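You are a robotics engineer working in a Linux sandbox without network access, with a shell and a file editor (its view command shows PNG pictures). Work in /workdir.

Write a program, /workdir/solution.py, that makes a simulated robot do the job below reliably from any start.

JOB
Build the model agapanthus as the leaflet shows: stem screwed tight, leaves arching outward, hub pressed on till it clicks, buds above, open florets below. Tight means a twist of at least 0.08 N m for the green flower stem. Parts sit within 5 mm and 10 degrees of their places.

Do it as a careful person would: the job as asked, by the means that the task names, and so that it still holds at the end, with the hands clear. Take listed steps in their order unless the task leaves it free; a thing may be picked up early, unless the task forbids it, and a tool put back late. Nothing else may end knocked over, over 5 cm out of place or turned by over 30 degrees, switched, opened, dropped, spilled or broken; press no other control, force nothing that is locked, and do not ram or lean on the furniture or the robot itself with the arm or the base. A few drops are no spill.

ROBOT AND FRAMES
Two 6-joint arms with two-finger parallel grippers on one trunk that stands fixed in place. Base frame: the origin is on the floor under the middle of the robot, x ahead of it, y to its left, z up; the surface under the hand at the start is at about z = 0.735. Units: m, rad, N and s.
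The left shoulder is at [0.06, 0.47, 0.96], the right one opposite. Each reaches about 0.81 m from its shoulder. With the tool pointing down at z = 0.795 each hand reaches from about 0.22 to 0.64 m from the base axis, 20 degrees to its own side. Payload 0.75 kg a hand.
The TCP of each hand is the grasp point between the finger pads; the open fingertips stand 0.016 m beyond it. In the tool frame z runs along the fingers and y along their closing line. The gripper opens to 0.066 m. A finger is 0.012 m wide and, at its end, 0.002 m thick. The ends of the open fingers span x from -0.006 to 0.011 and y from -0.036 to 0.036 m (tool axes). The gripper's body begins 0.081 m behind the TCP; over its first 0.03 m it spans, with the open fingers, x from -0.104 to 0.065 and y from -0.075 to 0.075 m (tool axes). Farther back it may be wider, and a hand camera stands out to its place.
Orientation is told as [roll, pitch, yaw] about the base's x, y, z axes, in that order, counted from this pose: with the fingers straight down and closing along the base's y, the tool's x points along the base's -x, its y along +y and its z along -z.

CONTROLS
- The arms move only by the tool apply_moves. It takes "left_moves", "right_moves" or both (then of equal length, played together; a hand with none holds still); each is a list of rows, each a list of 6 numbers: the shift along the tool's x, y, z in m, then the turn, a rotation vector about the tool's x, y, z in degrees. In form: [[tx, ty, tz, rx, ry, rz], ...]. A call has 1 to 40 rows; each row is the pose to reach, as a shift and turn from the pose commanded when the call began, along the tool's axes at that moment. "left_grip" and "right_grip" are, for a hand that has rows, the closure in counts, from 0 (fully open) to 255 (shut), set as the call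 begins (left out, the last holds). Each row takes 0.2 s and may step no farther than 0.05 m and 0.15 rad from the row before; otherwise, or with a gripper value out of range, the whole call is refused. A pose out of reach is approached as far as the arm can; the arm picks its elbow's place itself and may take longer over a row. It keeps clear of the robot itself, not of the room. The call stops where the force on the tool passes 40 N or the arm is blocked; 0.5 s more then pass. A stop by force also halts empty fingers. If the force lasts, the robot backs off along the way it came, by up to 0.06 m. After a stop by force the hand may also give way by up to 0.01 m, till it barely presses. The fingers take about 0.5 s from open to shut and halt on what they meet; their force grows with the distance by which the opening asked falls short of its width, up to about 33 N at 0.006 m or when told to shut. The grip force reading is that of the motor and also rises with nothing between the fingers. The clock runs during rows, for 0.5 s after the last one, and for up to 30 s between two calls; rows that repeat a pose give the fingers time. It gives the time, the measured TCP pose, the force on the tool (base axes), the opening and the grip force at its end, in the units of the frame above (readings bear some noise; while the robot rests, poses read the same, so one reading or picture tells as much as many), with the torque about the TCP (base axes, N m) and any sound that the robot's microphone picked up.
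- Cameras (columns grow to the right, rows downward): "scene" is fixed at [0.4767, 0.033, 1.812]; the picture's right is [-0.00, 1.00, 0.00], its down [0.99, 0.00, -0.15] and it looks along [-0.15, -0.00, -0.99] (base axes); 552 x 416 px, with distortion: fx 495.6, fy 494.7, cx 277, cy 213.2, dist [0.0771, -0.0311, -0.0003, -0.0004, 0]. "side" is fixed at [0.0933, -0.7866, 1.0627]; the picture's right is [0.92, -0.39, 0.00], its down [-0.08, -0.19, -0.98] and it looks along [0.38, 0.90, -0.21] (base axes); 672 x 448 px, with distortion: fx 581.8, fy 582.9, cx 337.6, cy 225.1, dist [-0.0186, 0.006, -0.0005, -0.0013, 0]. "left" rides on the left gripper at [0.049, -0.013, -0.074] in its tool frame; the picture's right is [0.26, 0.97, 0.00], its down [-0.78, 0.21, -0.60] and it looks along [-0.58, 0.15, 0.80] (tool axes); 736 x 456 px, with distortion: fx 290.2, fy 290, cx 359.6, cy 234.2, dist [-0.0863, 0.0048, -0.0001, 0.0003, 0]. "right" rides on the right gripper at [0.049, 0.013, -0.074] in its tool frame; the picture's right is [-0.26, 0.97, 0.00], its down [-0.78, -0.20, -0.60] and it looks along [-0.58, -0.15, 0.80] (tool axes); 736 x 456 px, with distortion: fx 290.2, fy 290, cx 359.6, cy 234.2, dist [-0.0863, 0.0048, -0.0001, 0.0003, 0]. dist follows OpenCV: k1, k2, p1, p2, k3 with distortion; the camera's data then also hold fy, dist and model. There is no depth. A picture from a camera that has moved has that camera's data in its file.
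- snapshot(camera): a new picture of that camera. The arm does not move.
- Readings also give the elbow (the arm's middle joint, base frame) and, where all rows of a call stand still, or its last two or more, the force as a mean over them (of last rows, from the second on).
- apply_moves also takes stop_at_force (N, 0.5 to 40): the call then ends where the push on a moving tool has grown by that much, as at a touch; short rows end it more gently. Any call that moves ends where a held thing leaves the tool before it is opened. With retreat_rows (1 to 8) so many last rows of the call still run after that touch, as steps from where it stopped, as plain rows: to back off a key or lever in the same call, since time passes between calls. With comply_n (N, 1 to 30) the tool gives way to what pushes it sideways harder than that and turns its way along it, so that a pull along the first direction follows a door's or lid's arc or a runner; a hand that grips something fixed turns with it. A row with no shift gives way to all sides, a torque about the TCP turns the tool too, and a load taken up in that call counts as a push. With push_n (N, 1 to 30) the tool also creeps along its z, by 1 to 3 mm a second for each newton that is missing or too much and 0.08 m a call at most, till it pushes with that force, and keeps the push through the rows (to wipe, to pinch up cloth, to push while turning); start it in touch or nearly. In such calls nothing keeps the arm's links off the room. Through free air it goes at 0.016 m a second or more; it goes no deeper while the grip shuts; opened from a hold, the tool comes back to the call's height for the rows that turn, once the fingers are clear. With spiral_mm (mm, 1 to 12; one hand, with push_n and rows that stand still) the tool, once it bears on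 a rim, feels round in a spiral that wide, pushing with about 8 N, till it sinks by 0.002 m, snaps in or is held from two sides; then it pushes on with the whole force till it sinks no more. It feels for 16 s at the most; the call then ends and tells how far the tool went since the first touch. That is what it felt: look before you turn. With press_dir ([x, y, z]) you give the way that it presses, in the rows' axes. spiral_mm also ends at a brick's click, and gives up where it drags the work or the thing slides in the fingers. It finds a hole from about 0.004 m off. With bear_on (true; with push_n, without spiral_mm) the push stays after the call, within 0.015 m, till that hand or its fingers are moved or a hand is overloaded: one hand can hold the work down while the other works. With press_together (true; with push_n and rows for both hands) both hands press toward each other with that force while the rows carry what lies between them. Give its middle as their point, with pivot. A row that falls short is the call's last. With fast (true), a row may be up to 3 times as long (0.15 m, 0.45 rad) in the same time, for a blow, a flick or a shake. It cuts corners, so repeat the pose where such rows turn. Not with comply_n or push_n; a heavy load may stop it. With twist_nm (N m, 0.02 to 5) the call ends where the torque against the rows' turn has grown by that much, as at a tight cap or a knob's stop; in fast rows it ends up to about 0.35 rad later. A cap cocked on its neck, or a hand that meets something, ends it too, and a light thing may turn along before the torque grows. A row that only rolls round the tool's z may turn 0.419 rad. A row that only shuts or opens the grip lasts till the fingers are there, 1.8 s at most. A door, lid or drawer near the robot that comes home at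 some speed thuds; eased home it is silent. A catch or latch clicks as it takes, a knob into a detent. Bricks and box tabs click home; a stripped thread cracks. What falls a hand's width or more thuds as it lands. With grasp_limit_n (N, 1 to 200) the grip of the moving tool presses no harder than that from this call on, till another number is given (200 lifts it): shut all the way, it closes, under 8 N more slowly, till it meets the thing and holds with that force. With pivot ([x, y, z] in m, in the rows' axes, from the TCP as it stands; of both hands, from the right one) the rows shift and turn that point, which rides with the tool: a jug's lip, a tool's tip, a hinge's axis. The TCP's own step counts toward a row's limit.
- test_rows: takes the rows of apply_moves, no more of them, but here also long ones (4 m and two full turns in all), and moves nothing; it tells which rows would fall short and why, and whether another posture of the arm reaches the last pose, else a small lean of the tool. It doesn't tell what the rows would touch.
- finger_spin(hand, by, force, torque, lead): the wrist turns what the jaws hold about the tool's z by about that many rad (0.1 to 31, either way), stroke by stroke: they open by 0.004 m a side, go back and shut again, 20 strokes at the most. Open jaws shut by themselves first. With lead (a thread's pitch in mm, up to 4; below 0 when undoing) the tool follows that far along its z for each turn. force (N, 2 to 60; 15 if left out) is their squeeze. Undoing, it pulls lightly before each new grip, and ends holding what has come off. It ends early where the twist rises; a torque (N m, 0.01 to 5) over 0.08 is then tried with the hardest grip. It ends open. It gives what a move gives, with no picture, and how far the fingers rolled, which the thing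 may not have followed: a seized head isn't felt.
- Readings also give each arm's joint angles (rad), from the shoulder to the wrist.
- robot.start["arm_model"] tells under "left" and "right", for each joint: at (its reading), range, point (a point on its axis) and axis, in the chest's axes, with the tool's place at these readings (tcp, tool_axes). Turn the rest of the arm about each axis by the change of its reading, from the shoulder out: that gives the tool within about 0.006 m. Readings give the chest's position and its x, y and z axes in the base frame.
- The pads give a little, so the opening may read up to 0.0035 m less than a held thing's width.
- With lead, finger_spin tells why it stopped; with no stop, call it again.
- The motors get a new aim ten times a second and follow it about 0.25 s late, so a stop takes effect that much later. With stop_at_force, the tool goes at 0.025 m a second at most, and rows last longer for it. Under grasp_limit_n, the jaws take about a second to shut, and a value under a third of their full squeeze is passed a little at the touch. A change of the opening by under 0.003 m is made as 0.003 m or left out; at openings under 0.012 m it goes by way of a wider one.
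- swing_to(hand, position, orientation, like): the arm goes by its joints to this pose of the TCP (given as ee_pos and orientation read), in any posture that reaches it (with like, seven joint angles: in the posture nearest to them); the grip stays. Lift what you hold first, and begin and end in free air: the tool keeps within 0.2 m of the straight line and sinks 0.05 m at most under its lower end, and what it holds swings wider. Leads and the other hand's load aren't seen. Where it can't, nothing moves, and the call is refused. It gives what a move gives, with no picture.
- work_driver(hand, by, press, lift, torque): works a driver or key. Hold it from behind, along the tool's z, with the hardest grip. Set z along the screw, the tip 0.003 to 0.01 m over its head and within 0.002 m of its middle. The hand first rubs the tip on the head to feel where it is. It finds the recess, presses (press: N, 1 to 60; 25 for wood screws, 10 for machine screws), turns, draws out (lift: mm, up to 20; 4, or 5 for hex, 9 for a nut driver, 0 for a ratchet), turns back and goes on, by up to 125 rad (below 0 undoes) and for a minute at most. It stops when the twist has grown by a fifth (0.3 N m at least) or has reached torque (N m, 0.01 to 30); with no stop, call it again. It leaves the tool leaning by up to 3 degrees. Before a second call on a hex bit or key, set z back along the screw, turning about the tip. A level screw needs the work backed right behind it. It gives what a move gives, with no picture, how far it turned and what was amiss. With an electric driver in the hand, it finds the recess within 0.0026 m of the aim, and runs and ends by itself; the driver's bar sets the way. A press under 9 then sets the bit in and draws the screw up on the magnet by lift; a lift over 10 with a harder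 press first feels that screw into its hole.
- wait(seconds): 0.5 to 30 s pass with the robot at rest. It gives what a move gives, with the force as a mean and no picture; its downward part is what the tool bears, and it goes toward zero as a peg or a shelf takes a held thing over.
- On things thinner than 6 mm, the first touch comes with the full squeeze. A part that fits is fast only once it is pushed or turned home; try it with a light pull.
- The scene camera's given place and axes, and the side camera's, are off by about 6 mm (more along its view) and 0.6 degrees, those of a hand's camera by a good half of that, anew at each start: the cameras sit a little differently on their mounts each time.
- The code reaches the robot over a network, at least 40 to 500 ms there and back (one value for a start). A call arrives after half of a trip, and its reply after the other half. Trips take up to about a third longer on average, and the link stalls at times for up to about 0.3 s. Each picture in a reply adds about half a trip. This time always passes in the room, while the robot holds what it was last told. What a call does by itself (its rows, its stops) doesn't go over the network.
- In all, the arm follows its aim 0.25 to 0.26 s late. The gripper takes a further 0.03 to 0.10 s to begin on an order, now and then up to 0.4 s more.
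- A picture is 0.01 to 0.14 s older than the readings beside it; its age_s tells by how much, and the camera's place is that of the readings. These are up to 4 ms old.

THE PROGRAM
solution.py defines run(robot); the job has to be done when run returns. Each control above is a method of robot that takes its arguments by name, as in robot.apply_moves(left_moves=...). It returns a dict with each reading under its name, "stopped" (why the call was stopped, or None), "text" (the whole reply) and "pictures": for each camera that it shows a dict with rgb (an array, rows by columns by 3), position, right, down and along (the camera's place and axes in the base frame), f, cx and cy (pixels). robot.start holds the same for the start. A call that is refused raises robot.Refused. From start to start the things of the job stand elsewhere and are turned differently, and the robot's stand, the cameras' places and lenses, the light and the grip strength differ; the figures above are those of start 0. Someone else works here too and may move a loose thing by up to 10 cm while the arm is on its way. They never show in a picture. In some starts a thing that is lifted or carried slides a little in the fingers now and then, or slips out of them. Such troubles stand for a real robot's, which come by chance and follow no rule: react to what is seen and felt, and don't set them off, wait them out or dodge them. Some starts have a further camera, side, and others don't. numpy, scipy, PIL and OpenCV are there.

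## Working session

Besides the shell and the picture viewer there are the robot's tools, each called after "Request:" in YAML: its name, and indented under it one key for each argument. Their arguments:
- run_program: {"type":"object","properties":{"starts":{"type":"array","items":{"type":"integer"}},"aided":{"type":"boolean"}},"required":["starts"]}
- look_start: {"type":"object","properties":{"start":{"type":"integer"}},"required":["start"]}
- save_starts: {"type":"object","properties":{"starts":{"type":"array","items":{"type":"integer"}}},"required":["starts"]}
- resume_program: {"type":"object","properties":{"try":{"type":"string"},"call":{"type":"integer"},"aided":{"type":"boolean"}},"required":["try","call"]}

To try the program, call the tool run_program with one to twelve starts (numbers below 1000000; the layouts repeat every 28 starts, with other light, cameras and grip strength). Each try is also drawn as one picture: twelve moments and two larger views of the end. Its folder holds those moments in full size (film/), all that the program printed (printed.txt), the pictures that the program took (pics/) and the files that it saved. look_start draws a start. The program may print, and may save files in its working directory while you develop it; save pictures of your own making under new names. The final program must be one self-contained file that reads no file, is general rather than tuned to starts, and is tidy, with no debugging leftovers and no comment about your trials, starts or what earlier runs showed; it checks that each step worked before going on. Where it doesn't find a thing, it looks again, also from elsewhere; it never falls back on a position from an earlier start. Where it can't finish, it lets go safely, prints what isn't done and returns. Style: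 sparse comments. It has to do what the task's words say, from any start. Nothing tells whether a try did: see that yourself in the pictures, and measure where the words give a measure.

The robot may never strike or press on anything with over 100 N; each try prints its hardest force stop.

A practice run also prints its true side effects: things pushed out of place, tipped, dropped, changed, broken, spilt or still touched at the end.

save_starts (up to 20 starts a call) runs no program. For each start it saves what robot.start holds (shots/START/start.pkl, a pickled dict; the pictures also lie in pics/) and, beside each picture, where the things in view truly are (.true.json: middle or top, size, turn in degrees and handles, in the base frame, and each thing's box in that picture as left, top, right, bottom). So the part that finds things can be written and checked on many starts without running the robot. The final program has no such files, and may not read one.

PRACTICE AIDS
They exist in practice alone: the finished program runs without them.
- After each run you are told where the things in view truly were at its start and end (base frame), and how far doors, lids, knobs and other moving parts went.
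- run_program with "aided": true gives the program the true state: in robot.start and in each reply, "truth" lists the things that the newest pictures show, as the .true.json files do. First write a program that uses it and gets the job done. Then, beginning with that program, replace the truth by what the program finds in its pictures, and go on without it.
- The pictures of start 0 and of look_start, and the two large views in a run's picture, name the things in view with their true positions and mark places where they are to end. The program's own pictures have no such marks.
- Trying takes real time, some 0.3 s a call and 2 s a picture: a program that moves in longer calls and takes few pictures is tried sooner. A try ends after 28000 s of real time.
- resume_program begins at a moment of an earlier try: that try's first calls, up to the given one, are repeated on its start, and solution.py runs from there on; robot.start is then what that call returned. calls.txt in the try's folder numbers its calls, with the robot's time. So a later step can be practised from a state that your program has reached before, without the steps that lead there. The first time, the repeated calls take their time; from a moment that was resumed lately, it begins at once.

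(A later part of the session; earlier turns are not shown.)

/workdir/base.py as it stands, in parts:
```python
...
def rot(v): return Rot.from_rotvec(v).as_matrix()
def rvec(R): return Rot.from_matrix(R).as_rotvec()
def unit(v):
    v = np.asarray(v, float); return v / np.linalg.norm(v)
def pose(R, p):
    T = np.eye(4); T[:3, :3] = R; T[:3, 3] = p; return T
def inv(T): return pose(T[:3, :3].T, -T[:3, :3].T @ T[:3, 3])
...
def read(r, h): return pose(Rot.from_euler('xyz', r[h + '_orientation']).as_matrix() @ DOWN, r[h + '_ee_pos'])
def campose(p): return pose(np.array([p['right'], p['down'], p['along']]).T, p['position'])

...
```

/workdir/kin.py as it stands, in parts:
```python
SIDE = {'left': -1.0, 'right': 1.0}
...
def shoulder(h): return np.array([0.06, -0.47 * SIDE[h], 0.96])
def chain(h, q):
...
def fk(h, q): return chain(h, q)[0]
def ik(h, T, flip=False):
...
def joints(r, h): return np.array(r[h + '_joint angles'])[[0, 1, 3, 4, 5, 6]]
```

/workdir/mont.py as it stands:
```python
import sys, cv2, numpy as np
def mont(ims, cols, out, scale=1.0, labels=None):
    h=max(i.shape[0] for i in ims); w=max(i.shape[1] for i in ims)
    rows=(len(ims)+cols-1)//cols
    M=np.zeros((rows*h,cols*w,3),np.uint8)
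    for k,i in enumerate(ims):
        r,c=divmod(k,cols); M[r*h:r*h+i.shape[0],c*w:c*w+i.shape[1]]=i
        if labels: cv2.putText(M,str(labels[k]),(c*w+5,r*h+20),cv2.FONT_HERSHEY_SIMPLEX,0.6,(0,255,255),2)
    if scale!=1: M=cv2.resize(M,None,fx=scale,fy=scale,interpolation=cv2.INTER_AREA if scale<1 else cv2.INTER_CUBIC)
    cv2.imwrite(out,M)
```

Request:
run_program:
  starts: [0,6,13]
  aided: true

```text
start 0: the program ran to its end; ended at 297 s after 274 calls; force stops 0; side effects: none; picture: runs/004_start0/film.png
truly, at the start (base frame, m): stone plinth middle [0.5, 0.041, 0.761], turned -113.0 degrees; strap leaf middle [0.375, -0.302, 0.786], turned -90.0 degrees; strap leaf middle [0.425, -0.302, 0.786], turned -90.0 degrees; strap leaf middle [0.475, -0.302, 0.786], turned -90.0 degrees; strap leaf middle [0.525, -0.302, 0.786], turned -90.0 degrees; purple bud middle [0.388, 0.398, 0.778], turned -88.0 degrees; purple bud middle [0.389, 0.333, 0.778], turned -88.0 degrees; purple bud middle [0.391, 0.268, 0.778], turned -88.0 degrees; purple bud middle [0.393, 0.203, 0.778], turned -88.0 degrees; purple bud middle [0.458, 0.4, 0.778], turned -88.0 degrees; purple bud middle [0.459, 0.335, 0.778], turned -88.0 degrees; open blue floret middle [0.321, 0.105, 0.745], turned 54.0 degrees; open blue floret middle [0.264, 0.162, 0.739], turned 114.0 degrees; open blue floret middle [0.414, 0.444, 0.745], turned 82.0 degrees; open blue floret middle [0.569, 0.178, 0.745], turned -66.0 degrees; open blue floret middle [0.573, 0.242, 0.745], turned 173.0 degrees
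truly, at the end (base frame, m): stone plinth middle [0.5, 0.041, 0.761], turned -113.0 degrees; strap leaf middle [0.375, -0.302, 0.786], turned -90.0 degrees; strap leaf middle [0.425, -0.302, 0.786], turned -90.0 degrees; strap leaf middle [0.475, -0.302, 0.786], turned -90.0 degrees; strap leaf middle [0.525, -0.302, 0.786], turned -90.0 degrees; purple bud middle [0.388, 0.398, 0.778], turned -88.0 degrees; purple bud middle [0.389, 0.333, 0.778], turned -88.0 degrees; purple bud middle [0.391, 0.268, 0.778], turned -88.0 degrees; purple bud middle [0.393, 0.203, 0.778], turned -88.0 degrees; purple bud middle [0.458, 0.4, 0.778], turned -88.0 degrees; purple bud middle [0.459, 0.335, 0.778], turned -88.0 degrees; open blue floret middle [0.321, 0.105, 0.745], turned 54.0 degrees; open blue floret middle [0.264, 0.162, 0.739], turned 114.0 degrees; open blue floret middle [0.414, 0.444, 0.745], turned 82.0 degrees; open blue floret middle [0.569, 0.178, 0.745], turned -66.0 degrees; open blue floret middle [0.573, 0.242, 0.745], turned 173.0 degrees
t: 3.4
left_ee_pos: [0.2699, 0.4492, 0.996]
left_orientation: [0.002, 0.021, 0.002]
left_force: [2.1, -0.4, 0.6]
left_ft_torque: [0.01, 0.08, -0.01]
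left_opening: 0.0659
left_gripper_force: 0.0
left_joint angles: [0.098, -0.456, 0.0, 2.227, 0.0, 1.391, 0.098]
left_elbow: [-0.0179, 0.4779, 1.256]
right_ee_pos: [0.2704, -0.449, 0.9963]
right_orientation: [-0.002, 0.024, 0.0]
right_force: [3.1, 0.2, 1.2]
right_ft_torque: [-0.03, 0.1, 0.0]
right_opening: 0.0659
right_gripper_force: 0.0
right_joint angles: [0.099, -0.452, 0.0, 2.224, 0.0, 1.395, 0.098]
right_elbow: [-0.0172, -0.4779, 1.256]
chest position: [0.0001, -0.0, 0.96]
chest axes: [[1.0, 0.0, 0.0], [0.0, 1.0, 0.0], [0.0, 0.0, 1.0]]

start 6: the program ran to its end; ended at 328 s after 274 calls; force stops 0; side effects: none; picture: runs/004_start6/film.png
truly, at the start (base frame, m): stone plinth middle [0.546, 0.035, 0.761], turned -107.0 degrees; strap leaf middle [0.425, -0.252, 0.786], turned -90.0 degrees; strap leaf middle [0.475, -0.252, 0.786], turned -90.0 degrees; strap leaf middle [0.525, -0.252, 0.786], turned -90.0 degrees; strap leaf middle [0.575, -0.252, 0.786], turned -90.0 degrees; purple bud middle [0.43, 0.448, 0.778], turned -90.0 degrees; purple bud middle [0.43, 0.383, 0.778], turned -90.0 degrees; purple bud middle [0.43, 0.318, 0.778], turned -90.0 degrees; purple bud middle [0.43, 0.253, 0.778], turned -90.0 degrees; purple bud middle [0.5, 0.448, 0.778], turned -90.0 degrees; purple bud middle [0.5, 0.383, 0.778], turned -90.0 degrees; open blue floret middle [0.654, 0.306, 0.745], turned 153.0 degrees; open blue floret middle [0.47, 0.149, 0.745], turned 81.0 degrees; open blue floret middle [0.362, 0.358, 0.745], turned 170.0 degrees; open blue floret middle [0.631, 0.457, 0.745], turned 111.0 degrees; open blue floret middle [0.392, 0.069, 0.745], turned -153.0 degrees
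truly, at the end (base frame, m): stone plinth middle [0.546, 0.035, 0.761], turned -107.0 degrees; strap leaf middle [0.425, -0.252, 0.786], turned -90.0 degrees; strap leaf middle [0.475, -0.252, 0.786], turned -90.0 degrees; strap leaf middle [0.525, -0.252, 0.786], turned -90.0 degrees; strap leaf middle [0.575, -0.252, 0.786], turned -90.0 degrees; purple bud middle [0.43, 0.448, 0.778], turned -90.0 degrees; purple bud middle [0.43, 0.383, 0.778], turned -90.0 degrees; purple bud middle [0.43, 0.318, 0.778], turned -90.0 degrees; purple bud middle [0.43, 0.253, 0.778], turned -90.0 degrees; purple bud middle [0.5, 0.448, 0.778], turned -90.0 degrees; purple bud middle [0.5, 0.383, 0.778], turned -90.0 degrees; open blue floret middle [0.654, 0.306, 0.745], turned 153.0 degrees; open blue floret middle [0.47, 0.149, 0.745], turned 81.0 degrees; open blue floret middle [0.362, 0.358, 0.745], turned 170.0 degrees; open blue floret middle [0.631, 0.457, 0.745], turned 111.0 degrees; open blue floret middle [0.392, 0.069, 0.745], turned -153.0 degrees
t: 3.8
left_ee_pos: [0.2701, 0.4492, 0.9963]
left_orientation: [0.002, 0.018, 0.0]
left_force: [2.2, -0.4, 2.4]
left_ft_torque: [0.0, 0.12, 0.02]
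left_opening: 0.066
left_gripper_force: 0.0
left_joint angles: [0.098, -0.459, 0.0, 2.229, 0.0, 1.391, 0.096]
left_elbow: [-0.019, 0.478, 1.2551]
right_ee_pos: [0.271, -0.4491, 0.9967]
right_orientation: [-0.005, 0.019, 0.002]
right_force: [2.5, 0.1, 0.5]
right_ft_torque: [-0.02, 0.09, -0.03]
right_opening: 0.066
right_gripper_force: 0.0
right_joint angles: [0.101, -0.454, 0.0, 2.224, -0.003, 1.393, 0.099]
right_elbow: [-0.018, -0.478, 1.256]
chest position: [0.0, 0.0001, 0.9601]
chest axes: [[1.0, -0.0001, 0.0], [0.0001, 1.0, 0.0], [0.0, 0.0, 1.0]]

start 13: the program ran to its end; ended at 312 s after 274 calls; force stops 0; side effects: none; picture: runs/004_start13/film.png
truly, at the start (base frame, m): stone plinth middle [0.496, 0.076, 0.761], turned -104.0 degrees; strap leaf middle [0.375, -0.252, 0.786], turned -90.0 degrees; strap leaf middle [0.425, -0.252, 0.786], turned -90.0 degrees; strap leaf middle [0.475, -0.252, 0.786], turned -90.0 degrees; strap leaf middle [0.525, -0.252, 0.786], turned -90.0 degrees; purple bud middle [0.38, 0.448, 0.778], turned -90.0 degrees; purple bud middle [0.38, 0.383, 0.778], turned -90.0 degrees; purple bud middle [0.38, 0.318, 0.778], turned -90.0 degrees; purple bud middle [0.38, 0.253, 0.778], turned -90.0 degrees; purple bud middle [0.45, 0.448, 0.778], turned -90.0 degrees; purple bud middle [0.45, 0.382, 0.778], turned -90.0 degrees; open blue floret middle [0.347, 0.139, 0.745], turned -41.0 degrees; open blue floret middle [0.433, -0.089, 0.745], turned 141.0 degrees; open blue floret middle [0.44, 0.501, 0.745], turned -101.0 degrees; open blue floret middle [0.324, 0.285, 0.745], turned -136.0 degrees; open blue floret middle [0.668, 0.404, 0.745], turned 19.0 degrees
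truly, at the end (base frame, m): stone plinth middle [0.496, 0.076, 0.761], turned -104.0 degrees; strap leaf middle [0.375, -0.252, 0.786], turned -90.0 degrees; strap leaf middle [0.425, -0.252, 0.786], turned -90.0 degrees; strap leaf middle [0.475, -0.252, 0.786], turned -90.0 degrees; strap leaf middle [0.525, -0.252, 0.786], turned -90.0 degrees; purple bud middle [0.38, 0.448, 0.778], turned -90.0 degrees; purple bud middle [0.38, 0.383, 0.778], turned -90.0 degrees; purple bud middle [0.38, 0.318, 0.778], turned -90.0 degrees; purple bud middle [0.38, 0.253, 0.778], turned -90.0 degrees; purple bud middle [0.45, 0.448, 0.778], turned -90.0 degrees; purple bud middle [0.45, 0.382, 0.778], turned -90.0 degrees; open blue floret middle [0.347, 0.139, 0.745], turned -41.0 degrees; open blue floret middle [0.433, -0.089, 0.745], turned 141.0 degrees; open blue floret middle [0.44, 0.501, 0.745], turned -101.0 degrees; open blue floret middle [0.324, 0.285, 0.745], turned -136.0 degrees; open blue floret middle [0.668, 0.404, 0.745], turned 19.0 degrees
t: 3.6
left_ee_pos: [0.2715, 0.4496, 0.9965]
left_orientation: [0.002, 0.012, -0.002]
left_force: [3.1, -0.2, 0.2]
left_ft_torque: [-0.01, -0.08, -0.01]
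left_opening: 0.0659
left_gripper_force: 0.1
left_joint angles: [0.096, -0.457, 0.0, 2.229, 0.0, 1.384, 0.094]
left_elbow: [-0.0191, 0.478, 1.255]
right_ee_pos: [0.271, -0.4484, 0.9967]
right_orientation: [-0.002, 0.019, 0.0]
right_force: [3.1, 1.7, 1.5]
right_ft_torque: [0.02, 0.13, -0.03]
right_opening: 0.0659
right_gripper_force: 0.0
right_joint angles: [0.101, -0.454, 0.0, 2.224, 0.002, 1.391, 0.099]
right_elbow: [-0.0179, -0.4782, 1.2559]
chest position: [0.0001, 0.0, 0.96]
chest axes: [[1.0, -0.0001, 0.0], [0.0001, 1.0, 0.0], [0.0, 0.0, 1.0]]
```

```bash
cd /workdir; ls -l --time-style=full-iso runs/*/log.pkl
```

```text
-rw-r--r-- 1 agent agent 21880155 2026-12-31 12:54:47.472573739 +0000 runs/003_start0/log.pkl
-rw-r--r-- 1 agent agent  1206249 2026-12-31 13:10:02.680607189 +0000 runs/004_start0/log.pkl
-rw-r--r-- 1 agent agent  1205825 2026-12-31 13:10:10.216607465 +0000 runs/004_start13/log.pkl
-rw-r--r-- 1 agent agent  1206805 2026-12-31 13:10:17.440607729 +0000 runs/004_start6/log.pkl
```

```bash
cd /workdir; cat > ld.py <<'E'
import pickle, glob, cv2, re
def load(run):
    L = pickle.load(open(f'runs/{run}/log.pkl', 'rb'))
    fs = sorted(glob.glob(f'runs/{run}/pics/*.png'), key=lambda f: int(f.split('/')[-1].split('_')[0]))
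    by = {}
    for f in fs: by.setdefault(f.split('_')[-1][:-4], []).append(f)
    last = None
    for r in L:
        if 'left_ee_pos' in r: last = r
        for c, p in r['pictures'].items():
            p['file'] = by[c].pop(0); p['reading'] = last; p['name'] = c; p['tag'] = r['tag']; p['truth'] = r.get('truth')
    return L
def pics(L, c=None):
    return [p for r in L for k, p in r['pictures'].items() if c in (None, k)]
def rgb(p): return cv2.imread(p['file'])[..., ::-1].copy()
E
python3 -c "
exec(open('base.py').read()+open('kin.py').read())
from ld import *
np.set_printoptions(precision=0,suppress=True,linewidth=220)
for run in ('004_start0','004_start6'):
    L=load(run)
    for j in range(6):
        R=[r for r in L if r.get('j')==j]
        c=np.array([r['qcmd']['left'][j] for r in R]); q=np.array([joints(r,'left')[j] for r in R])
        if run.endswith('0'): print(j,'cmd',((c-c[-1])*1e3).round().astype(int))
        print(j,'  q',((q-c[-1])*1e3).round().astype(int))
    print(joints(L[-1],'left')*1e3-joints(L[-2],'left')*1e3)
    w=np.diff([r['wall'] for r in L]); 
    print('snap',np.mean([a for a,r in zip(w,L[1:]) if r['tag'].startswith('snap')]),'small',np.mean([a for a,r in zip(w,L[1:]) if 'j' in r]),'big',np.mean([a for a,r in zip(w,L[1:]) if 'j' not in r and r['tag']=='move']))
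from mont import *
P=pics(load('004_start6'))
mont([cv2.imread(p['file']) for p in P[4:52:2]],4,'v/a.png',0.55)
"
```

```text
0 cmd [  5  10  15  20  25  30  35  30  25  20  15  10   5   0  -5 -10 -15 -20 -25 -30 -35 -30 -25 -20 -15 -10  -5   0]
0   q [  1   8  11  17  24  27  32  32  27  20  15  11  10   3  -4 -13 -15 -17 -22 -27 -32 -32 -25 -22 -17 -11  -4  -3]
1 cmd [  8  16  24  32  40  48  56  48  40  32  24  16   8   0  -8 -16 -24 -32 -40 -48 -56 -48 -40 -32 -24 -16  -8   0]
1   q [ 12  21  31  35  47  54  63  64  64  64  63  59  52  42  35  28  21  10   3  -4 -12 -16 -16 -16 -16 -14  -4   2]
2 cmd [  5  10  15  20  25  30  35  30  25  20  15  10   5   0  -5 -10 -15 -20 -25 -30 -35 -30 -25 -20 -15 -10  -5   0]
2   q [  7   9  10  24  24  24  28  30  30  30  24  21  16  12  12   5  -2  -7  -9 -21 -28 -28 -26 -21 -11 -11  -2   3]
3 cmd [  5  10  15  20  25  30  35  30  25  20  15  10   5   0  -5 -10 -15 -20 -25 -30 -35 -30 -25 -20 -15 -10  -5   0]
3   q [  0  16  16  16  30  33  35  35  30  24  21  17  12   9   9  -7  -9 -12 -12 -26 -26 -26 -26 -16 -12  -7  -2   4]
4 cmd [  5  10  15  20  25  30  35  30  25  20  15  10   5   0  -5 -10 -15 -20 -25 -30 -35 -30 -25 -20 -15 -10  -5   0]
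4   q [  7   9  12  14  26  28  31  35  35  28  28  12  12   9   9   2   0  -3 -17 -19 -28 -28 -24 -24 -14 -10  -5   0]
5 cmd [  5  10  15  20  25  30  35  30  25  20  15  10   5   0  -5 -10 -15 -20 -25 -30 -35 -30 -25 -20 -15 -10  -5   0]
5   q [  1   1   1  14  24  24  24  24  24  19  14   7  -2  -2  -6 -11 -16 -20 -25 -30 -35 -33 -33 -23 -21  -9 -13  -6]
[0. 0. 0. 0. 0. 2.]
snap 0.7976689052581787 small 0.48978236601466224 big 1.653008928838766
0   q [  6  11  15  18  24  27  32  32  27  25  20  13   8   1  -3 -10 -11 -17 -22 -29 -31 -31 -27 -22 -18 -13  -6  -3]
1   q [ 16  23  31  37  45  56  61  61  61  61  61  59  52  40  35  26  23  14   5  -5 -11 -12 -12 -12 -12  -9  -5   7]
2   q [  3   5   9  16  21  26  35  35  35  31  24  21  16   9   7   2  -5  -7 -11 -21 -25 -25 -25 -25 -16 -12 -11  -2]
3   q [  9   9   9  24  24  24  31  30  28  26  26  17   7   5  -2  -2  -5 -12 -21 -21 -28 -28 -26 -14 -14  -2  -2   4]
4   q [  5   9  21  23  23  25  40  40  33  33  28  21  21   9   9   2   2 -17 -17 -19 -21 -26 -26 -26 -10 -10   4   2]
5   q [ -7   3  14  14  24  24  24  24  24  12  17  17   7   7   7 -14 -13 -16 -23 -23 -32 -37 -28 -28 -21 -21 -18  -9]
[ 0.  0. -1.  0.  2.  0.]
snap 0.9176515769958496 small 0.564335876987094 big 1.58185827507163
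```

View /workdir/v/a.png

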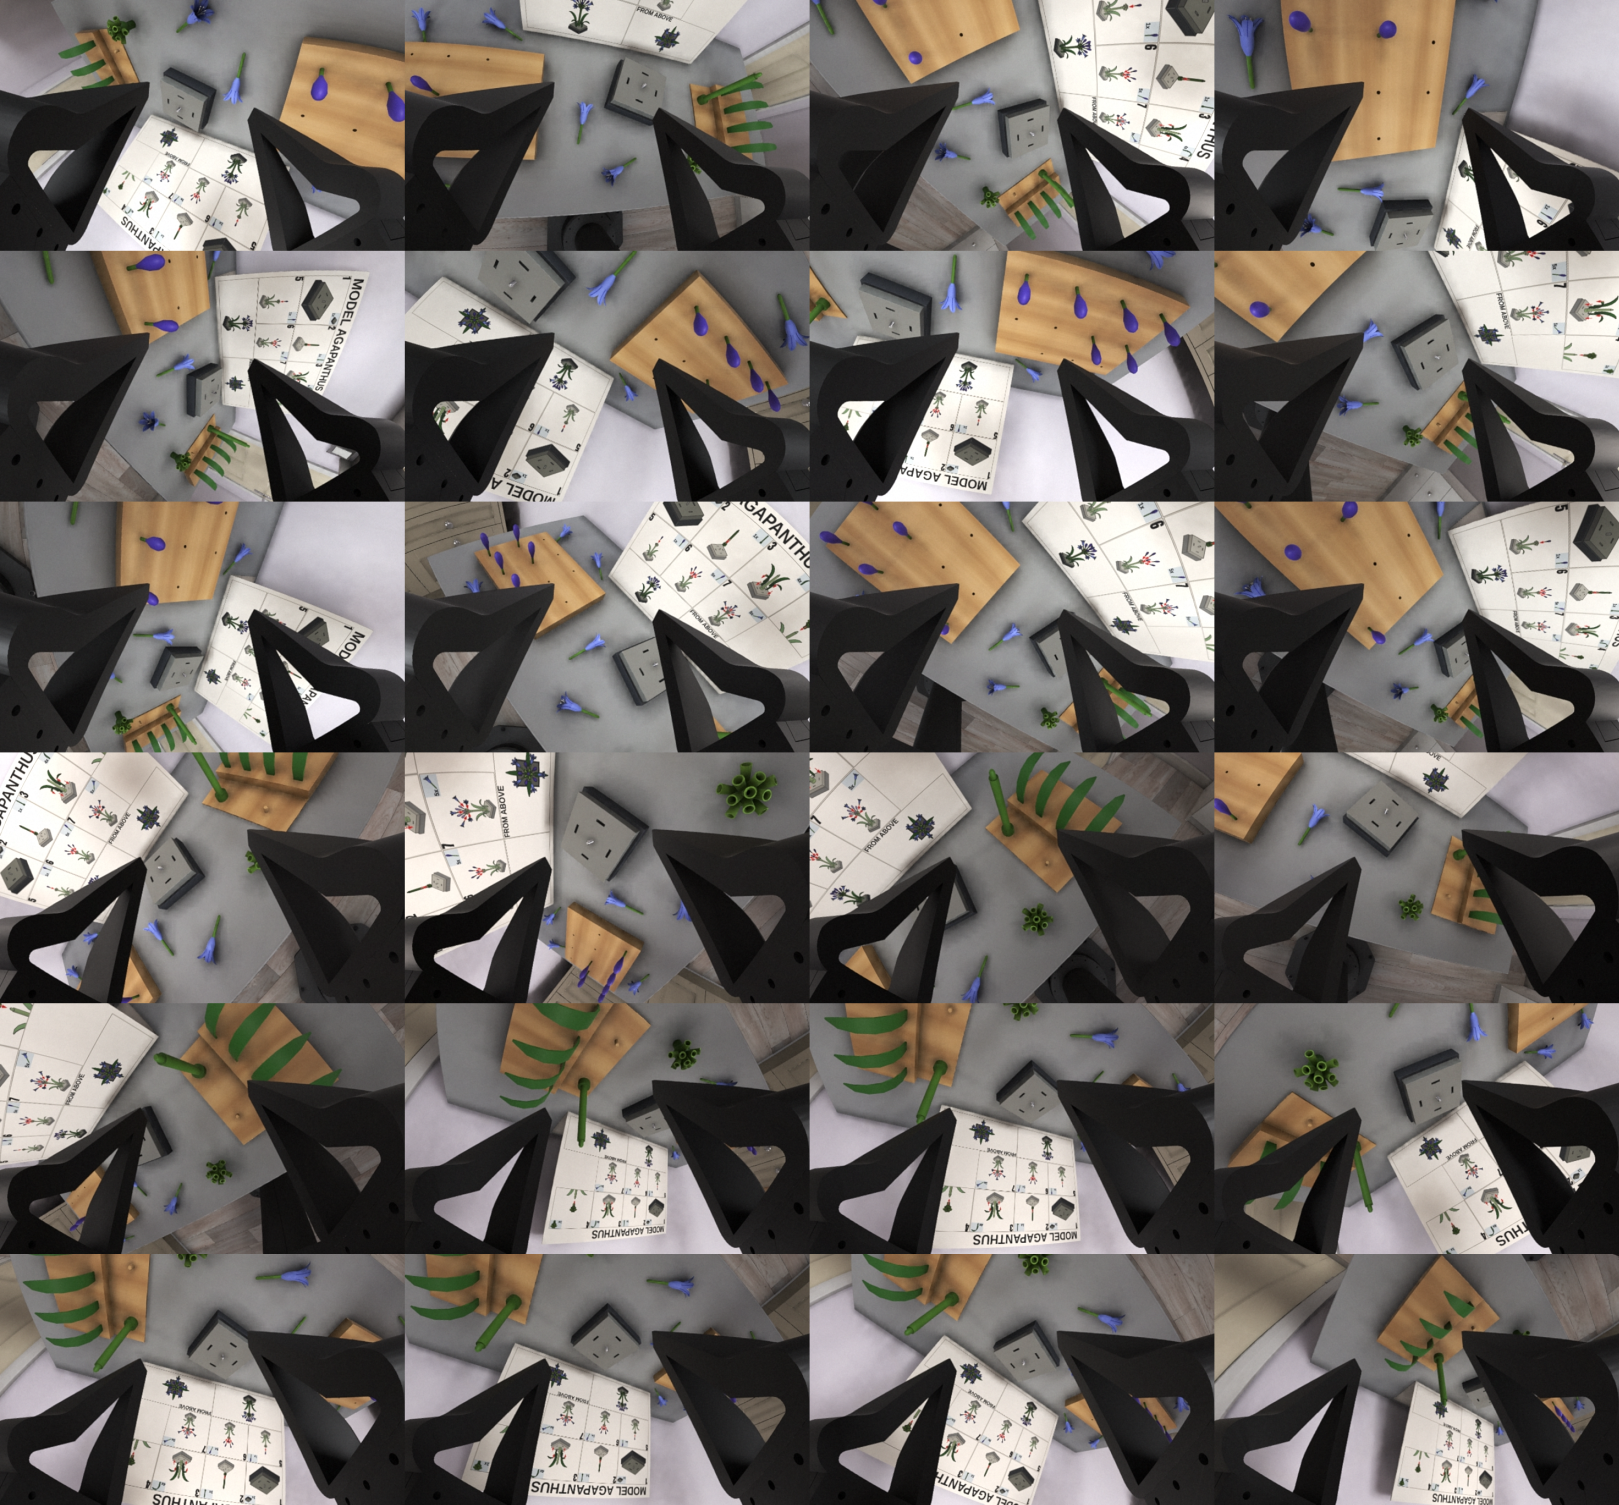

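```bash
cd /workdir; cat > sfm.py <<'E'
import sys
exec(open('base.py').read()+open('kin.py').read())
from ld import *
from scipy.optimize import least_squares
import scipy.sparse as sp
from scipy.sparse.linalg import spsolve
run=sys.argv[1]
L=load(run); P=[p for p in pics(L) if p['name'] in SIDE]
def K(p): return np.array([[p['f'],0,p['cx']],[0,p['fy'],p['cy']],[0,0,1]])
masks={}
for h in SIDE:
    m=np.percentile([cv2.cvtColor(rgb(p),cv2.COLOR_RGB2GRAY) for p in P if p['name']==h],75,axis=0)
    masks[h]=cv2.erode((m>75).astype(np.uint8),np.ones((13,13)))
sift=cv2.SIFT_create(contrastThreshold=0.02,enable_precise_upscale=True)
F=[]
for p in P:
    g=cv2.cvtColor(rgb(p),cv2.COLOR_RGB2GRAY)
    k,d=sift.detectAndCompute(g,masks[p['name']])
    keep=[i for i,a in enumerate(k) if a.size<12]
    uv=np.array([k[i].pt for i in keep]); d=d[keep]; d=np.sqrt(d/d.sum(1,keepdims=True))
    F.append((cv2.undistortPointsIter(uv[:,None],K(p),np.array(p['dist']),None,None,(3,30,1e-9))[:,0],d))
T=[campose(p) for p in P]
for t in T: t[:3,:3]=Rot.from_matrix(t[:3,:3]).as_matrix()
T0=[t.copy() for t in T]
def tri(obs,T):
    A=np.zeros((3,3));b=np.zeros(3);ds=[]
    for i,k in obs:
        d=unit(T[i][:3,:3]@np.r_[F[i][0][k],1]);M=np.eye(3)-np.outer(d,d);A+=M;b+=M@T[i][:3,3];ds.append(d)
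    if np.linalg.eigvalsh(A)[0]<0.03: return None
    X=np.linalg.solve(A,b)
    e=[np.linalg.norm(unit(X-T[i][:3,3])-d) for (i,k),d in zip(obs,ds)]
    return X,np.array(e)
M={}
for i in range(len(P)):
    for j in range(i):
        S=F[i][1]@F[j][1].T; a=S.argmax(1); s=np.sort(S,1)[:,-2:]
        ok=(S.argmax(0)[a]==np.arange(len(a)))&((1-s[:,1])<0.7*(1-s[:,0]))
        M[i,j]=(np.nonzero(ok)[0],a[ok])
def tracks(tol,T,rans):
    par={}
    def find(x):
        while par.setdefault(x,x)!=x: x=par[x]
        return x
    for (i,j),(a,b) in M.items():
        if len(a)<8: continue
        da=np.c_[F[i][0][a],np.ones(len(a))]@T[i][:3,:3].T; db=np.c_[F[j][0][b],np.ones(len(a))]@T[j][:3,:3].T
        da/=np.linalg.norm(da,axis=1)[:,None]; db/=np.linalg.norm(db,axis=1)[:,None]
        e=np.abs(np.cross(da,db)@unit(T[i][:3,3]-T[j][:3,3])); ok=e<tol
        a,b=a[ok],b[ok]
        if rans:
            if len(a)<15: continue
            E,m=cv2.findHomography(F[i][0][a],F[j][0][b],cv2.RANSAC,1.2/290)
            if m is None or m.sum()<12: continue
            a,b=a[m[:,0]>0],b[m[:,0]>0]
        for x,y in zip(a,b): par[find((i,x))]=find((j,y))
    G={}
    for x in list(par): G.setdefault(find(x),[]).append(x)
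    out=[]
    for g in G.values():
        while len(g)>=3:
            r=tri(g,T)
            if r is None: break
            if r[1].max()<tol*1.5: out.append((g,r[0])); break
            g.pop(int(r[1].argmax()))
    return out
def skew(v):
    S=np.zeros(v.shape[:-1]+(3,3)); S[...,0,1]=-v[...,2];S[...,0,2]=v[...,1];S[...,1,2]=-v[...,0]; return S-np.swapaxes(S,-1,-2)
def ba(tr,T,sc):
    ci=np.array([i for g,_ in tr for i,k in g]); pi=np.array([n for n,(g,_) in enumerate(tr) for _ in g]); uv=np.array([F[i][0][k] for g,_ in tr for i,k in g])
    X=np.array([x for _,x in tr]); T=np.array(T); n=len(T)
    for s in sc:
        R=T[ci,:3,:3]; d=X[pi]-T[ci,:3,3]; c=np.einsum('nji,nj->ni',R,d)
        r=(c[:,:2]/c[:,2:]-uv)*290
        Jc=np.zeros((len(c),2,3));Jc[:,0,0]=Jc[:,1,1]=1/c[:,2];Jc[:,:,2]=-c[:,:2]/c[:,2:]**2
        JX=290*Jc@np.swapaxes(R,1,2); Jw=JX@skew(d)
        e=np.linalg.norm(r,axis=1); w=1/np.sqrt(1+(e/s)**2)/0.4
        V=np.concatenate([Jw,-JX,JX],2)*w[:,None,None]
        cols=np.concatenate([ci[:,None]*6+np.arange(6),6*n+pi[:,None]*3+np.arange(3)],1)
        J=sp.csr_matrix((V.ravel(),(np.repeat(np.arange(2*len(c)),9),np.repeat(cols,2,0).ravel())),shape=(2*len(c),6*n+3*len(X)))
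        pw=np.r_[np.tile([1/.05**2]*3+[1/.01**2]*3,n),np.ones(3*len(X))*100]
        pr=np.r_[np.concatenate([np.r_[rvec(T[i,:3,:3]@T0[i][:3,:3].T),T[i,:3,3]-T0[i][:3,3]] for i in range(n)]),np.zeros(3*len(X))]
        dx=-spsolve((J.T@J+sp.diags(pw)).tocsc(),J.T@(r*w[:,None]).ravel()+pw*pr)
        for i in range(n): T[i,:3,:3]=rot(dx[6*i:6*i+3])@T[i,:3,:3]; T[i,:3,3]+=dx[6*i+3:6*i+6]
        X+=dx[6*n:].reshape(-1,3)
    print(len(tr),len(e),'median',np.median(e),'per cam',np.bincount(ci[e<1],minlength=n))
    return list(T),X,np.bincount(ci[e<1],minlength=n)
T,X,c=ba(tracks(0.15,T,True),T,[20,10,5,3,2,1,1,1,.5,.5,.5,.5])
T,X,c=ba(tracks(0.015,T,False),T,[2,1,1,.5,.5,.5,.5])
T,X,c=ba(tracks(0.005,T,False),T,[1,.5,.5,.5,.4,.4,.4])
pickle.dump((P,T,X,c),open(f'runs/{run}/sfm.pkl','wb'))
np.set_printoptions(precision=1,suppress=True,linewidth=200)
if len(sys.argv)>2:
  for p,t,t0,n in list(zip(P,T,T0,c))[::2]:
    h=p['name'];E=t@inv(t0);R=read(p['reading'],h);Tt=E@R
    print(h,n,joints(p['reading'],h),'tcp',(Tt[:3,3]-R[:3,3])*1e3,'rot base',np.degrees(rvec(E[:3,:3])),'tool',np.degrees(R[:3,:3].T@rvec(E[:3,:3])),'dq',np.degrees(ik(h,Tt)[0]-ik(h,R)[0]))
E
python3 sfm.py 004_start6 1; python3 sfm.py 004_start0 | tail -3;  python3 sfm.py 004_start13 | tail -3
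```

```text
1475 15214 median 0.2874653578451114 per cam [ 56 354 395 324 125 351 342 293  68 496 348 353 298 302 262 335 245 365
 191 418 444 118 257  22 281 330 429 265 252 237 243  98  69 116 222 177
 358  59 480 310 294 295 409 232 479 170 428  38 220  56]
1601 14553 median 0.4002001499999671 per cam [ 76 261 307 249 141 262 263 188  74 365 258 244 213 243 186 261 207 280
 167 332 299  99 189  28 219 258 323 213 201 217 196  88  87 133 179 140
 292  77 350 252 255 216 319 186 353 147 344  71 181  56]
1818 15610 median 0.3123846835422121 per cam [ 90 333 377 301 164 338 330 247  91 455 325 311 261 293 246 322 250 351
 218 404 389 131 238  38 272 328 400 263 247 257 235 106 111 142 221 189
 333  89 442 303 303 267 391 232 436 170 415  71 214  78]
right 90 [0.8 0.3 1.4 0.  1.4 0.7] tcp [10.2  2.9  6.5] rot base [-0.6  0.6 -1.2] tool [0.6 0.6 1.2] dq [-0.6  2.3 -4.8  0.   3.3  0.6]
left 377 [ 0.5  0.1  2.1  0.9  0.6 -0.4] tcp [-19.3  -0.5 -19.3] rot base [ 3.8 -1.3 -5.2] tool [-2.1  2.8  5.7] dq [ 2.1  0.3  2.6 -2.5 -1.4 -3.2]
left 164 [ 0.8  0.1  2.1 -1.1  0.5 -1.3] tcp [ -8.9 -10.7  -2. ] rot base [ 3.2 -2.2 -5.2] tool [-1.7  1.1  6.1] dq [ 2.   0.1  1.2 -5.2 -0.4  0.3]
left 330 [ 0.7  0.2  1.8 -0.3  0.8 -1.2] tcp [-4.7  2.5 -8. ] rot base [ 4.1 -1.7 -4.3] tool [-0.5  2.2  5.8] dq [ 1.3 -0.1  2.2 -4.5 -1.3 -0.8]
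left 91 [ 0.4  0.3  1.8 -0.4  0.9 -0.9] tcp [ -7.1   5.6 -14. ] rot base [ 4.3 -0.1 -5.1] tool [-1.1  2.7  6. ] dq [ 1.1  0.4  3.2 -5.2 -2.3 -0.5]
left 325 [ 0.9  0.   2.5 -1.6  0.7  0.5] tcp [-14.8 -20.2  -4.9] rot base [ 1.8 -1.  -6.8] tool [-2.3 -3.9  5.5] dq [ 4.2  0.9  1.5 -4.7  0.2  2.1]
left 261 [ 0.7  0.3  1.7 -0.2  0.8  1.2] tcp [-3.5 -0.8 -8.2] rot base [ 3.8 -2.  -4.4] tool [-1.3 -2.1  5.6] dq [ 1.6  0.6  1.  -4.4 -0.7 -0.7]
left 246 [ 0.6  0.   2.1 -0.2  0.6  0.8] tcp [-8.  -0.3 -9.1] rot base [ 3.9 -1.5 -5.1] tool [-1.5 -0.9  6.3] dq [ 2.   0.1  2.  -4.8 -1.2 -0.3]
left 250 [ 0.7  0.3  1.8 -0.3  0.5 -1.5] tcp [ -7.2  -0.9 -10.5] rot base [ 3.9 -1.8 -4.7] tool [0.3 1.1 6.3] dq [ 1.3  0.3  2.  -4.5 -1.5 -1. ]
left 218 [ 0.7 -0.   2.2 -0.8  0.7 -0.2] tcp [-7.5 -4.4 -6.3] rot base [ 3.4 -1.4 -5.5] tool [-2.  -0.5  6.3] dq [ 2.3 -0.   2.5 -5.5 -1.2  1. ]
left 389 [ 1.1  0.6  1.3 -0.9  1.6 -1. ] tcp [ -1.7 -12.2  11.4] rot base [ 2.1 -2.6 -3.3] tool [-3.1  3.2  1.4] dq [ 1.8  0.4 -0.9 -3.7  0.6 -1.3]
left 238 [ 0.6  0.3  1.6 -0.3  1.  -1.8] tcp [-1.6  8.6 -8.9] rot base [ 4.5 -1.2 -3.4] tool [1.5 2.9 4.8] dq [ 0.6 -0.1  2.5 -4.4 -1.3 -1.2]
left 272 [ 0.4  0.   2.2 -0.3  0.4 -1.6] tcp [-12.5   1.5 -14.9] rot base [ 4.3 -0.3 -5.5] tool [0.8 0.2 6.9] dq [ 1.   0.1  3.2 -4.7 -2.1 -1.3]
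right 400 [ 1.3  0.9  0.9 -1.   1.7 -1. ] tcp [-7.8  4.7 -6.6] rot base [1.8 1.2 2. ] tool [ 1.5 -2.5 -0.2] dq [ 0.7 -1.6  3.2  1.4 -3.   1.6]
right 247 [ 1.   0.8  0.9 -0.5  1.2 -0.9] tcp [-4.8  9.3 -4.2] rot base [1.5 1.6 0.2] tool [-0.8 -2.   0.5] dq [ 0.2  1.1 -1.8  2.3  0.2 -0.4]
right 235 [ 1.1  0.8  1.  -0.9  1.6 -1.4] tcp [-1.7  5.1 -3.4] rot base [1.6 0.8 1.4] tool [ 1.7 -1.4 -0.3] dq [ 0.2 -0.6  0.9  1.2 -2.   0.1]
right 111 [ 1.2  0.6  1.1 -0.9  1.2 -2.5] tcp [-5.5  5.3 -1.2] rot base [1.7 2.5 1.1] tool [ 3.1 -0.4  0.4] dq [-0.1 -0.5 -0.1  3.1 -1.2 -1.2]
right 221 [ 0.7  0.4  1.5 -0.4  1.  -1.7] tcp [4.1 3.7 3.1] rot base [ 1.2  1.3 -0.1] tool [ 0.3 -1.7  0.6] dq [-0.7  0.8 -2.4  2.6  1.1 -2. ]
right 333 [ 0.6  0.1  1.9  0.   0.8 -0.4] tcp [10.4  0.6 10.5] rot base [ 0.3  1.2 -1.2] tool [-0.7  0.6  1.4] dq [-1.1  1.2 -3.9  1.   3.6 -0.1]
right 442 [ 0.8  0.4  1.3 -0.1  1.2  0.1] tcp [5.4 7.9 5.2] rot base [ 0.4  1.4 -1. ] tool [-1.   0.8  1.2] dq [-0.3  2.2 -4.7  1.3  3.1  0.3]
right 303 [ 1.   0.6  1.3 -0.2  0.9  1.3] tcp [-0.4  5.4  2.5] rot base [ 0.8  2.  -0.7] tool [-0.   1.9  1.3] dq [-0.3  1.  -2.6  2.7  1.9 -0.9]
right 391 [ 0.9  0.8  0.7 -0.2  1.6  0.3] tcp [ 3.3 10.2  1.6] rot base [ 0.4  1.  -0.7] tool [-0.8  0.7  0.7] dq [ -0.    5.2 -10.2   0.9   5.2  -0.3]
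right 436 [ 0.9  0.6  1.  -0.1  1.4  0.1] tcp [ 4.2 10.   3.7] rot base [ 0.4  1.4 -0.9] tool [-1.1  0.7  1.1] dq [-0.1  3.4 -6.7  1.2  3.9  0.6]
right 415 [ 1.   0.7  0.9 -0.3  1.6  0. ] tcp [ 2.2 10.4  1.9] rot base [ 0.8  0.8 -0.3] tool [-1.1 -0.   0.4] dq [ 0.   3.1 -6.1  1.1  2.9 -0.4]
right 214 [ 0.3  0.1  1.7  0.   1.2 -0.7] tcp [17.5 -0.1 12.4] rot base [-0.4  0.5 -1.3] tool [-0.   0.7  1.2] dq [-0.7  2.9 -6.3 -0.3  3.9  0.8]
1608 11768 median 0.33312467320153216 per cam [177 158  97 347 215 169 229 243 161 286  89 183  72 274 177 152  82 193
 161  74 118   7  50 373 131 212 332 186 321 239 175 163 164 190 329 174
 244 245 317  89   4  86 289 398 355 242 197  74 195 129]
1624 11577 median 0.301223662902802 per cam [131 223  59  99  41 152 320 115 215  94 366 191 262 241 109 188 153 421
 286 304 385 336 250 324 365 142 239 118 253 216  62 261 245 241 247   4
  67 116 117 101 105 229 173 305 308  86  12  50 182 157]
```

```bash
cd /workdir; cat > fitkin.py <<'E'
import sys
exec(open('base.py').read()+open('kin.py').read())
from scipy.optimize import least_squares
np.set_printoptions(precision=2,suppress=True,linewidth=200)
def fine_q(r,h):
    q0=joints(r,h);T=read(r,h)
    def f(q):
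        F=fk(h,q); return np.r_[(F[:3,3]-T[:3,3])/1.5e-4,rvec(F[:3,:3]@T[:3,:3].T)/1e-3,(q-q0)/6e-4]
    return least_squares(f,q0).x
def se3(v): return pose(rot(v[:3]),v[3:6])
def grav(h,q):
    def U(q):
        T,e,w=chain(h,q); s=shoulder(h)
        return 9.81*(0.79*(0.3*s[2]+0.7*e[2])+0.74*(0.45*e[2]+0.55*w[2])+0.7*(T@[-0.01,0,-0.115,1])[2])
    return np.array([-(U(q+d)-U(q-d))/2e-4 for d in np.eye(6)*1e-4])
def data(run):
    P,T,X,c=pickle.load(open(f'runs/{run}/sfm.pkl','rb'))
    D=[];prev={}
    for p,t,n in zip(P,T,c):
        h=p['name'];q=fine_q(p['reading'],h)
        d=np.sign(q-prev.get(h,q));prev[h]=q
        if n>80: D.append(dict(h=h,q=q,T=t,C=inv(fk(h,q))@campose(p),g=grav(h,q),d=d,n=n,cen=np.median(X,0)))
    for h in SIDE:
        C=np.mean([d['C'] for d in D if d['h']==h],0);C[:3,:3]=Rot.from_matrix(C[:3,:3]).as_matrix()
        for d in D:
            if d['h']==h: d['C']=C
    return D
BL={'off':(6,.05),'cam':(6,[.01]*3+[.004]*3),'tool':(6,[.05]*3+[.01]*3),'base':(6,[.03]*3+[.01]*3),'comp':(6,[.01,.01,.01,.05,.05,.05]),'dir':(6,.01),'gsign':(6,.01),'wrot':(3,.05),'shift':(3,.03)}
def model(d,p):
    z=np.zeros(6)
    q=d['q']+p.get('off',z)+p.get('comp',z)*d['g']+p.get('dir',z)*d['d']+p.get('gsign',z)*np.tanh(d['g']/0.05)
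    T=fk(d['h'],q)
    if 'base' in p:
        S=pose(np.eye(3),shoulder(d['h'])); T=S@se3(p['base'])@inv(S)@T
    if 'wrot' in p: T[:3,:3]=rot(p['wrot'])@T[:3,:3]
    if 'shift' in p: T[:3,3]+=p['shift']
    return T@se3(p.get('tool',z))@d['C']@se3(p.get('cam',z))
def fit(D,blocks,show=False):
    n=sum(BL[b][0] for b in blocks)
    sig=np.concatenate([np.ones(BL[b][0])*BL[b][1] for b in blocks]*2)
    def unpack(x):
        o={};k=7
        for h in SIDE:
            o[h]={}
            for b in blocks: o[h][b]=x[k:k+BL[b][0]];k+=BL[b][0]
        return o
    def res(x):
        o=unpack(x);R=rot(x[:3]);out=[]
        for d in D:
            M=model(d,o[d['h']]); pos=d['cen']+x[3:6]+(1+x[6])*R@(d['T'][:3,3]-d['cen'])
            out.append(np.r_[rvec(R@d['T'][:3,:3]@M[:3,:3].T)/3e-3,(pos-M[:3,3])/1e-3])
        return np.r_[np.ravel(out),x[7:]/sig]
    s=least_squares(res,np.zeros(7+2*n),x_scale=0.01,max_nfev=8)
    r=s.fun[:6*len(D)].reshape(-1,6)
    print(blocks,'rot mrad',r[:,:3].std(0)*3,'pos mm',r[:,3:].std(0))
    if show:
        print('  gauge',s.x[:7]*1e3)
        for h,o in unpack(s.x).items(): print('  ',h,{b:(v*1e3).round(1).tolist() for b,v in o.items()})
    return r
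if __name__=='__main__':
  for run in sys.argv[1:]:
    D=data(run)
    for b in (['off','cam'],['off','tool'],['off','tool','base'],['off','cam','comp'],['off','cam','comp','shift'],['off','tool','base','comp','dir','gsign','wrot']): fit(D,b,len(b)>3)
E
python3 fitkin.py 004_start6 004_start0 004_start13
```

```text
['off', 'cam'] rot mrad [1.23 1.86 1.32] pos mm [0.53 0.65 0.72]
['off', 'tool'] rot mrad [1.23 1.86 1.32] pos mm [0.53 0.65 0.72]
['off', 'tool', 'base'] rot mrad [0.86 1.27 1.18] pos mm [0.25 0.26 0.45]
['off', 'cam', 'comp'] rot mrad [1.11 1.8  1.27] pos mm [0.55 0.63 0.66]
['off', 'cam', 'comp', 'shift'] rot mrad [0.87 1.39 1.18] pos mm [0.24 0.27 0.46]
  gauge [ 33.71 -36.25 -23.    -3.06   3.25  18.37 -32.87]
   left {'off': [21.4, -3.6, 6.1, -123.8, -0.7, -26.8], 'cam': [-0.5, 0.1, 2.1, -1.8, -0.1, 1.2], 'comp': [-0.0, 0.4, 0.6, 7.9, 0.4, 6.9], 'shift': [-3.0, -3.5, -1.1]}
   right {'off': [13.5, 2.2, -1.1, 4.1, -32.2, 56.1], 'cam': [-5.1, -0.3, 1.6, 2.6, 2.7, 2.9], 'comp': [-0.0, 0.2, -0.1, 0.4, -5.8, 11.9], 'shift': [3.0, 3.5, 1.1]}
['off', 'tool', 'base', 'comp', 'dir', 'gsign', 'wrot'] rot mrad [0.73 1.06 0.99] pos mm [0.2  0.23 0.4 ]
  gauge [ 34.14 -40.04 -27.22  -2.25   0.09  21.48 -33.05]
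   left {'off': [20.5, -11.5, 6.0, -122.7, 1.0, -14.5], 'tool': [-1.5, -0.8, 14.5, -1.1, -1.6, 0.7], 'base': [5.5, 5.0, -7.4, -0.6, -2.9, -0.6], 'comp': [0.0, 0.3, -0.2, -2.9, 3.6, 7.0], 'dir': [0.2, 0.0, 0.2, 0.8, 0.9, -0.2], 'gsign': [-0.0, -0.5, 0.2, -0.0, -1.4, -1.2], 'wrot': [2.2, -0.8, 2.3]}
   right {'off': [5.8, 4.0, -8.7, 7.0, -31.9, 29.7], 'tool': [0.2, -5.5, 29.7, -4.9, 1.2, 0.4], 'base': [-0.5, -4.9, 2.1, 0.6, 2.9, 0.6], 'comp': [-0.0, -0.2, 1.7, -1.1, -3.7, 2.4], 'dir': [0.0, 0.3, 0.3, 0.3, 0.1, 0.0], 'gsign': [0.0, 0.2, -0.3, -0.3, -0.5, 0.4], 'wrot': [-3.7, 0.8, 3.6]}
['off', 'cam'] rot mrad [0.87 1.19 1.03] pos mm [0.35 0.29 0.46]
['off', 'tool'] rot mrad [0.87 1.19 1.03] pos mm [0.35 0.29 0.46]
['off', 'tool', 'base'] rot mrad [0.83 1.17 0.99] pos mm [0.35 0.23 0.4 ]
['off', 'cam', 'comp'] rot mrad [0.8  1.15 0.97] pos mm [0.36 0.29 0.44]
['off', 'cam', 'comp', 'shift'] rot mrad [0.77 1.08 0.96] pos mm [0.35 0.23 0.4 ]
  gauge [-22.87  -9.36  13.61   1.98   0.07   5.08  -8.98]
   left {'off': [0.4, -4.8, 3.0, -0.0, -11.2, -28.5], 'cam': [3.8, 0.4, 1.6, 0.1, 1.0, 8.5], 'comp': [-0.0, 0.2, 0.3, -4.6, -5.2, -6.7], 'shift': [1.0, -1.1, -0.2]}
   right {'off': [3.0, 5.6, -7.4, -14.7, 0.3, -112.8], 'cam': [-3.4, -0.1, -7.0, 3.3, 3.2, -4.5], 'comp': [-0.0, -0.0, -0.9, -0.4, -3.5, 2.5], 'shift': [-1.0, 1.1, 0.2]}
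['off', 'tool', 'base', 'comp', 'dir', 'gsign', 'wrot'] rot mrad [0.69 0.99 0.85] pos mm [0.33 0.25 0.37]
  gauge [-21.62  -6.63  16.12   1.88   1.14   4.95  -8.98]
   left {'off': [-0.4, -2.9, 2.4, -0.6, -12.1, -15.1], 'tool': [-0.4, 4.0, 15.1, -5.4, 1.5, 6.8], 'base': [-3.6, -3.1, 0.1, 0.1, -0.9, 0.2], 'comp': [-0.0, 0.5, 0.4, -3.0, -5.4, 0.2], 'dir': [-0.0, 0.0, 0.2, 0.1, -0.0, -0.1], 'gsign': [-0.0, -0.1, 0.1, 0.2, 0.4, -0.7], 'wrot': [3.0, 4.3, 2.5]}
   right {'off': [2.9, 5.0, -9.9, -14.0, 1.1, -58.8], 'tool': [5.1, -2.6, -58.8, -0.7, 3.1, -6.1], 'base': [1.9, 3.1, 1.0, -0.1, 0.9, -0.2], 'comp': [0.0, -0.1, -0.5, -1.0, -9.9, -1.0], 'dir': [0.0, 0.1, 0.0, 0.4, 0.1, 0.4], 'gsign': [-0.0, 0.2, -0.4, -0.3, 0.9, 0.3], 'wrot': [-2.7, 0.6, 2.5]}
['off', 'cam'] rot mrad [0.95 1.29 1.2 ] pos mm [0.31 0.41 0.48]
['off', 'tool'] rot mrad [0.95 1.29 1.2 ] pos mm [0.31 0.41 0.48]
['off', 'tool', 'base'] rot mrad [0.71 1.21 1.14] pos mm [0.28 0.29 0.37]
['off', 'cam', 'comp'] rot mrad [0.72 1.18 1.09] pos mm [0.33 0.39 0.41]
['off', 'cam', 'comp', 'shift'] rot mrad [0.71 1.17 1.06] pos mm [0.29 0.28 0.32]
  gauge [-7.53 -2.72 16.54  0.12  0.17  2.91 -2.55]
   left {'off': [5.3, -3.6, -0.4, -19.7, -15.1, 48.1], 'cam': [-1.1, 5.7, 1.7, 0.4, 3.5, 2.0], 'comp': [0.0, 0.2, -1.7, -11.3, -5.2, -13.4], 'shift': [-5.4, 1.1, -1.8]}
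   right {'off': [-8.8, -7.7, 0.8, 41.4, 12.4, -47.7], 'cam': [-5.0, 1.7, -1.2, 0.0, 2.2, 2.0], 'comp': [0.0, 0.0, 1.0, -2.5, -3.2, 6.7], 'shift': [5.4, -1.1, 1.8]}
['off', 'tool', 'base', 'comp', 'dir', 'gsign', 'wrot'] rot mrad [0.7  1.12 0.83] pos mm [0.26 0.28 0.3 ]
  gauge [-5.59 -1.83  7.55  0.73 -4.68  2.61 -2.66]
   left {'off': [9.8, -1.9, -1.8, -19.4, -15.6, 25.2], 'tool': [-5.7, 0.7, -25.2, -3.7, 2.0, -0.4], 'base': [2.1, -0.4, -3.5, -1.0, 0.9, -0.4], 'comp': [0.0, 0.1, -1.0, -3.4, -4.7, 0.2], 'dir': [0.0, 0.2, 0.3, 0.8, 0.6, 0.2], 'gsign': [-0.0, -0.1, -0.1, -0.8, 0.3, -1.5], 'wrot': [-0.3, -0.4, -1.6]}
   right {'off': [-13.3, -8.2, 2.7, 40.4, 12.9, -25.1], 'tool': [0.7, -5.1, -25.1, -3.3, -0.6, 0.1], 'base': [1.3, 0.4, -4.8, 1.0, -0.9, 0.4], 'comp': [-0.0, 0.0, 0.2, -3.2, -3.7, -0.4], 'dir': [0.2, 0.2, 0.1, 0.1, -0.1, 0.3], 'gsign': [-0.0, -0.3, 0.1, -0.2, -0.1, 0.4], 'wrot': [0.6, 2.2, -0.1]}
```

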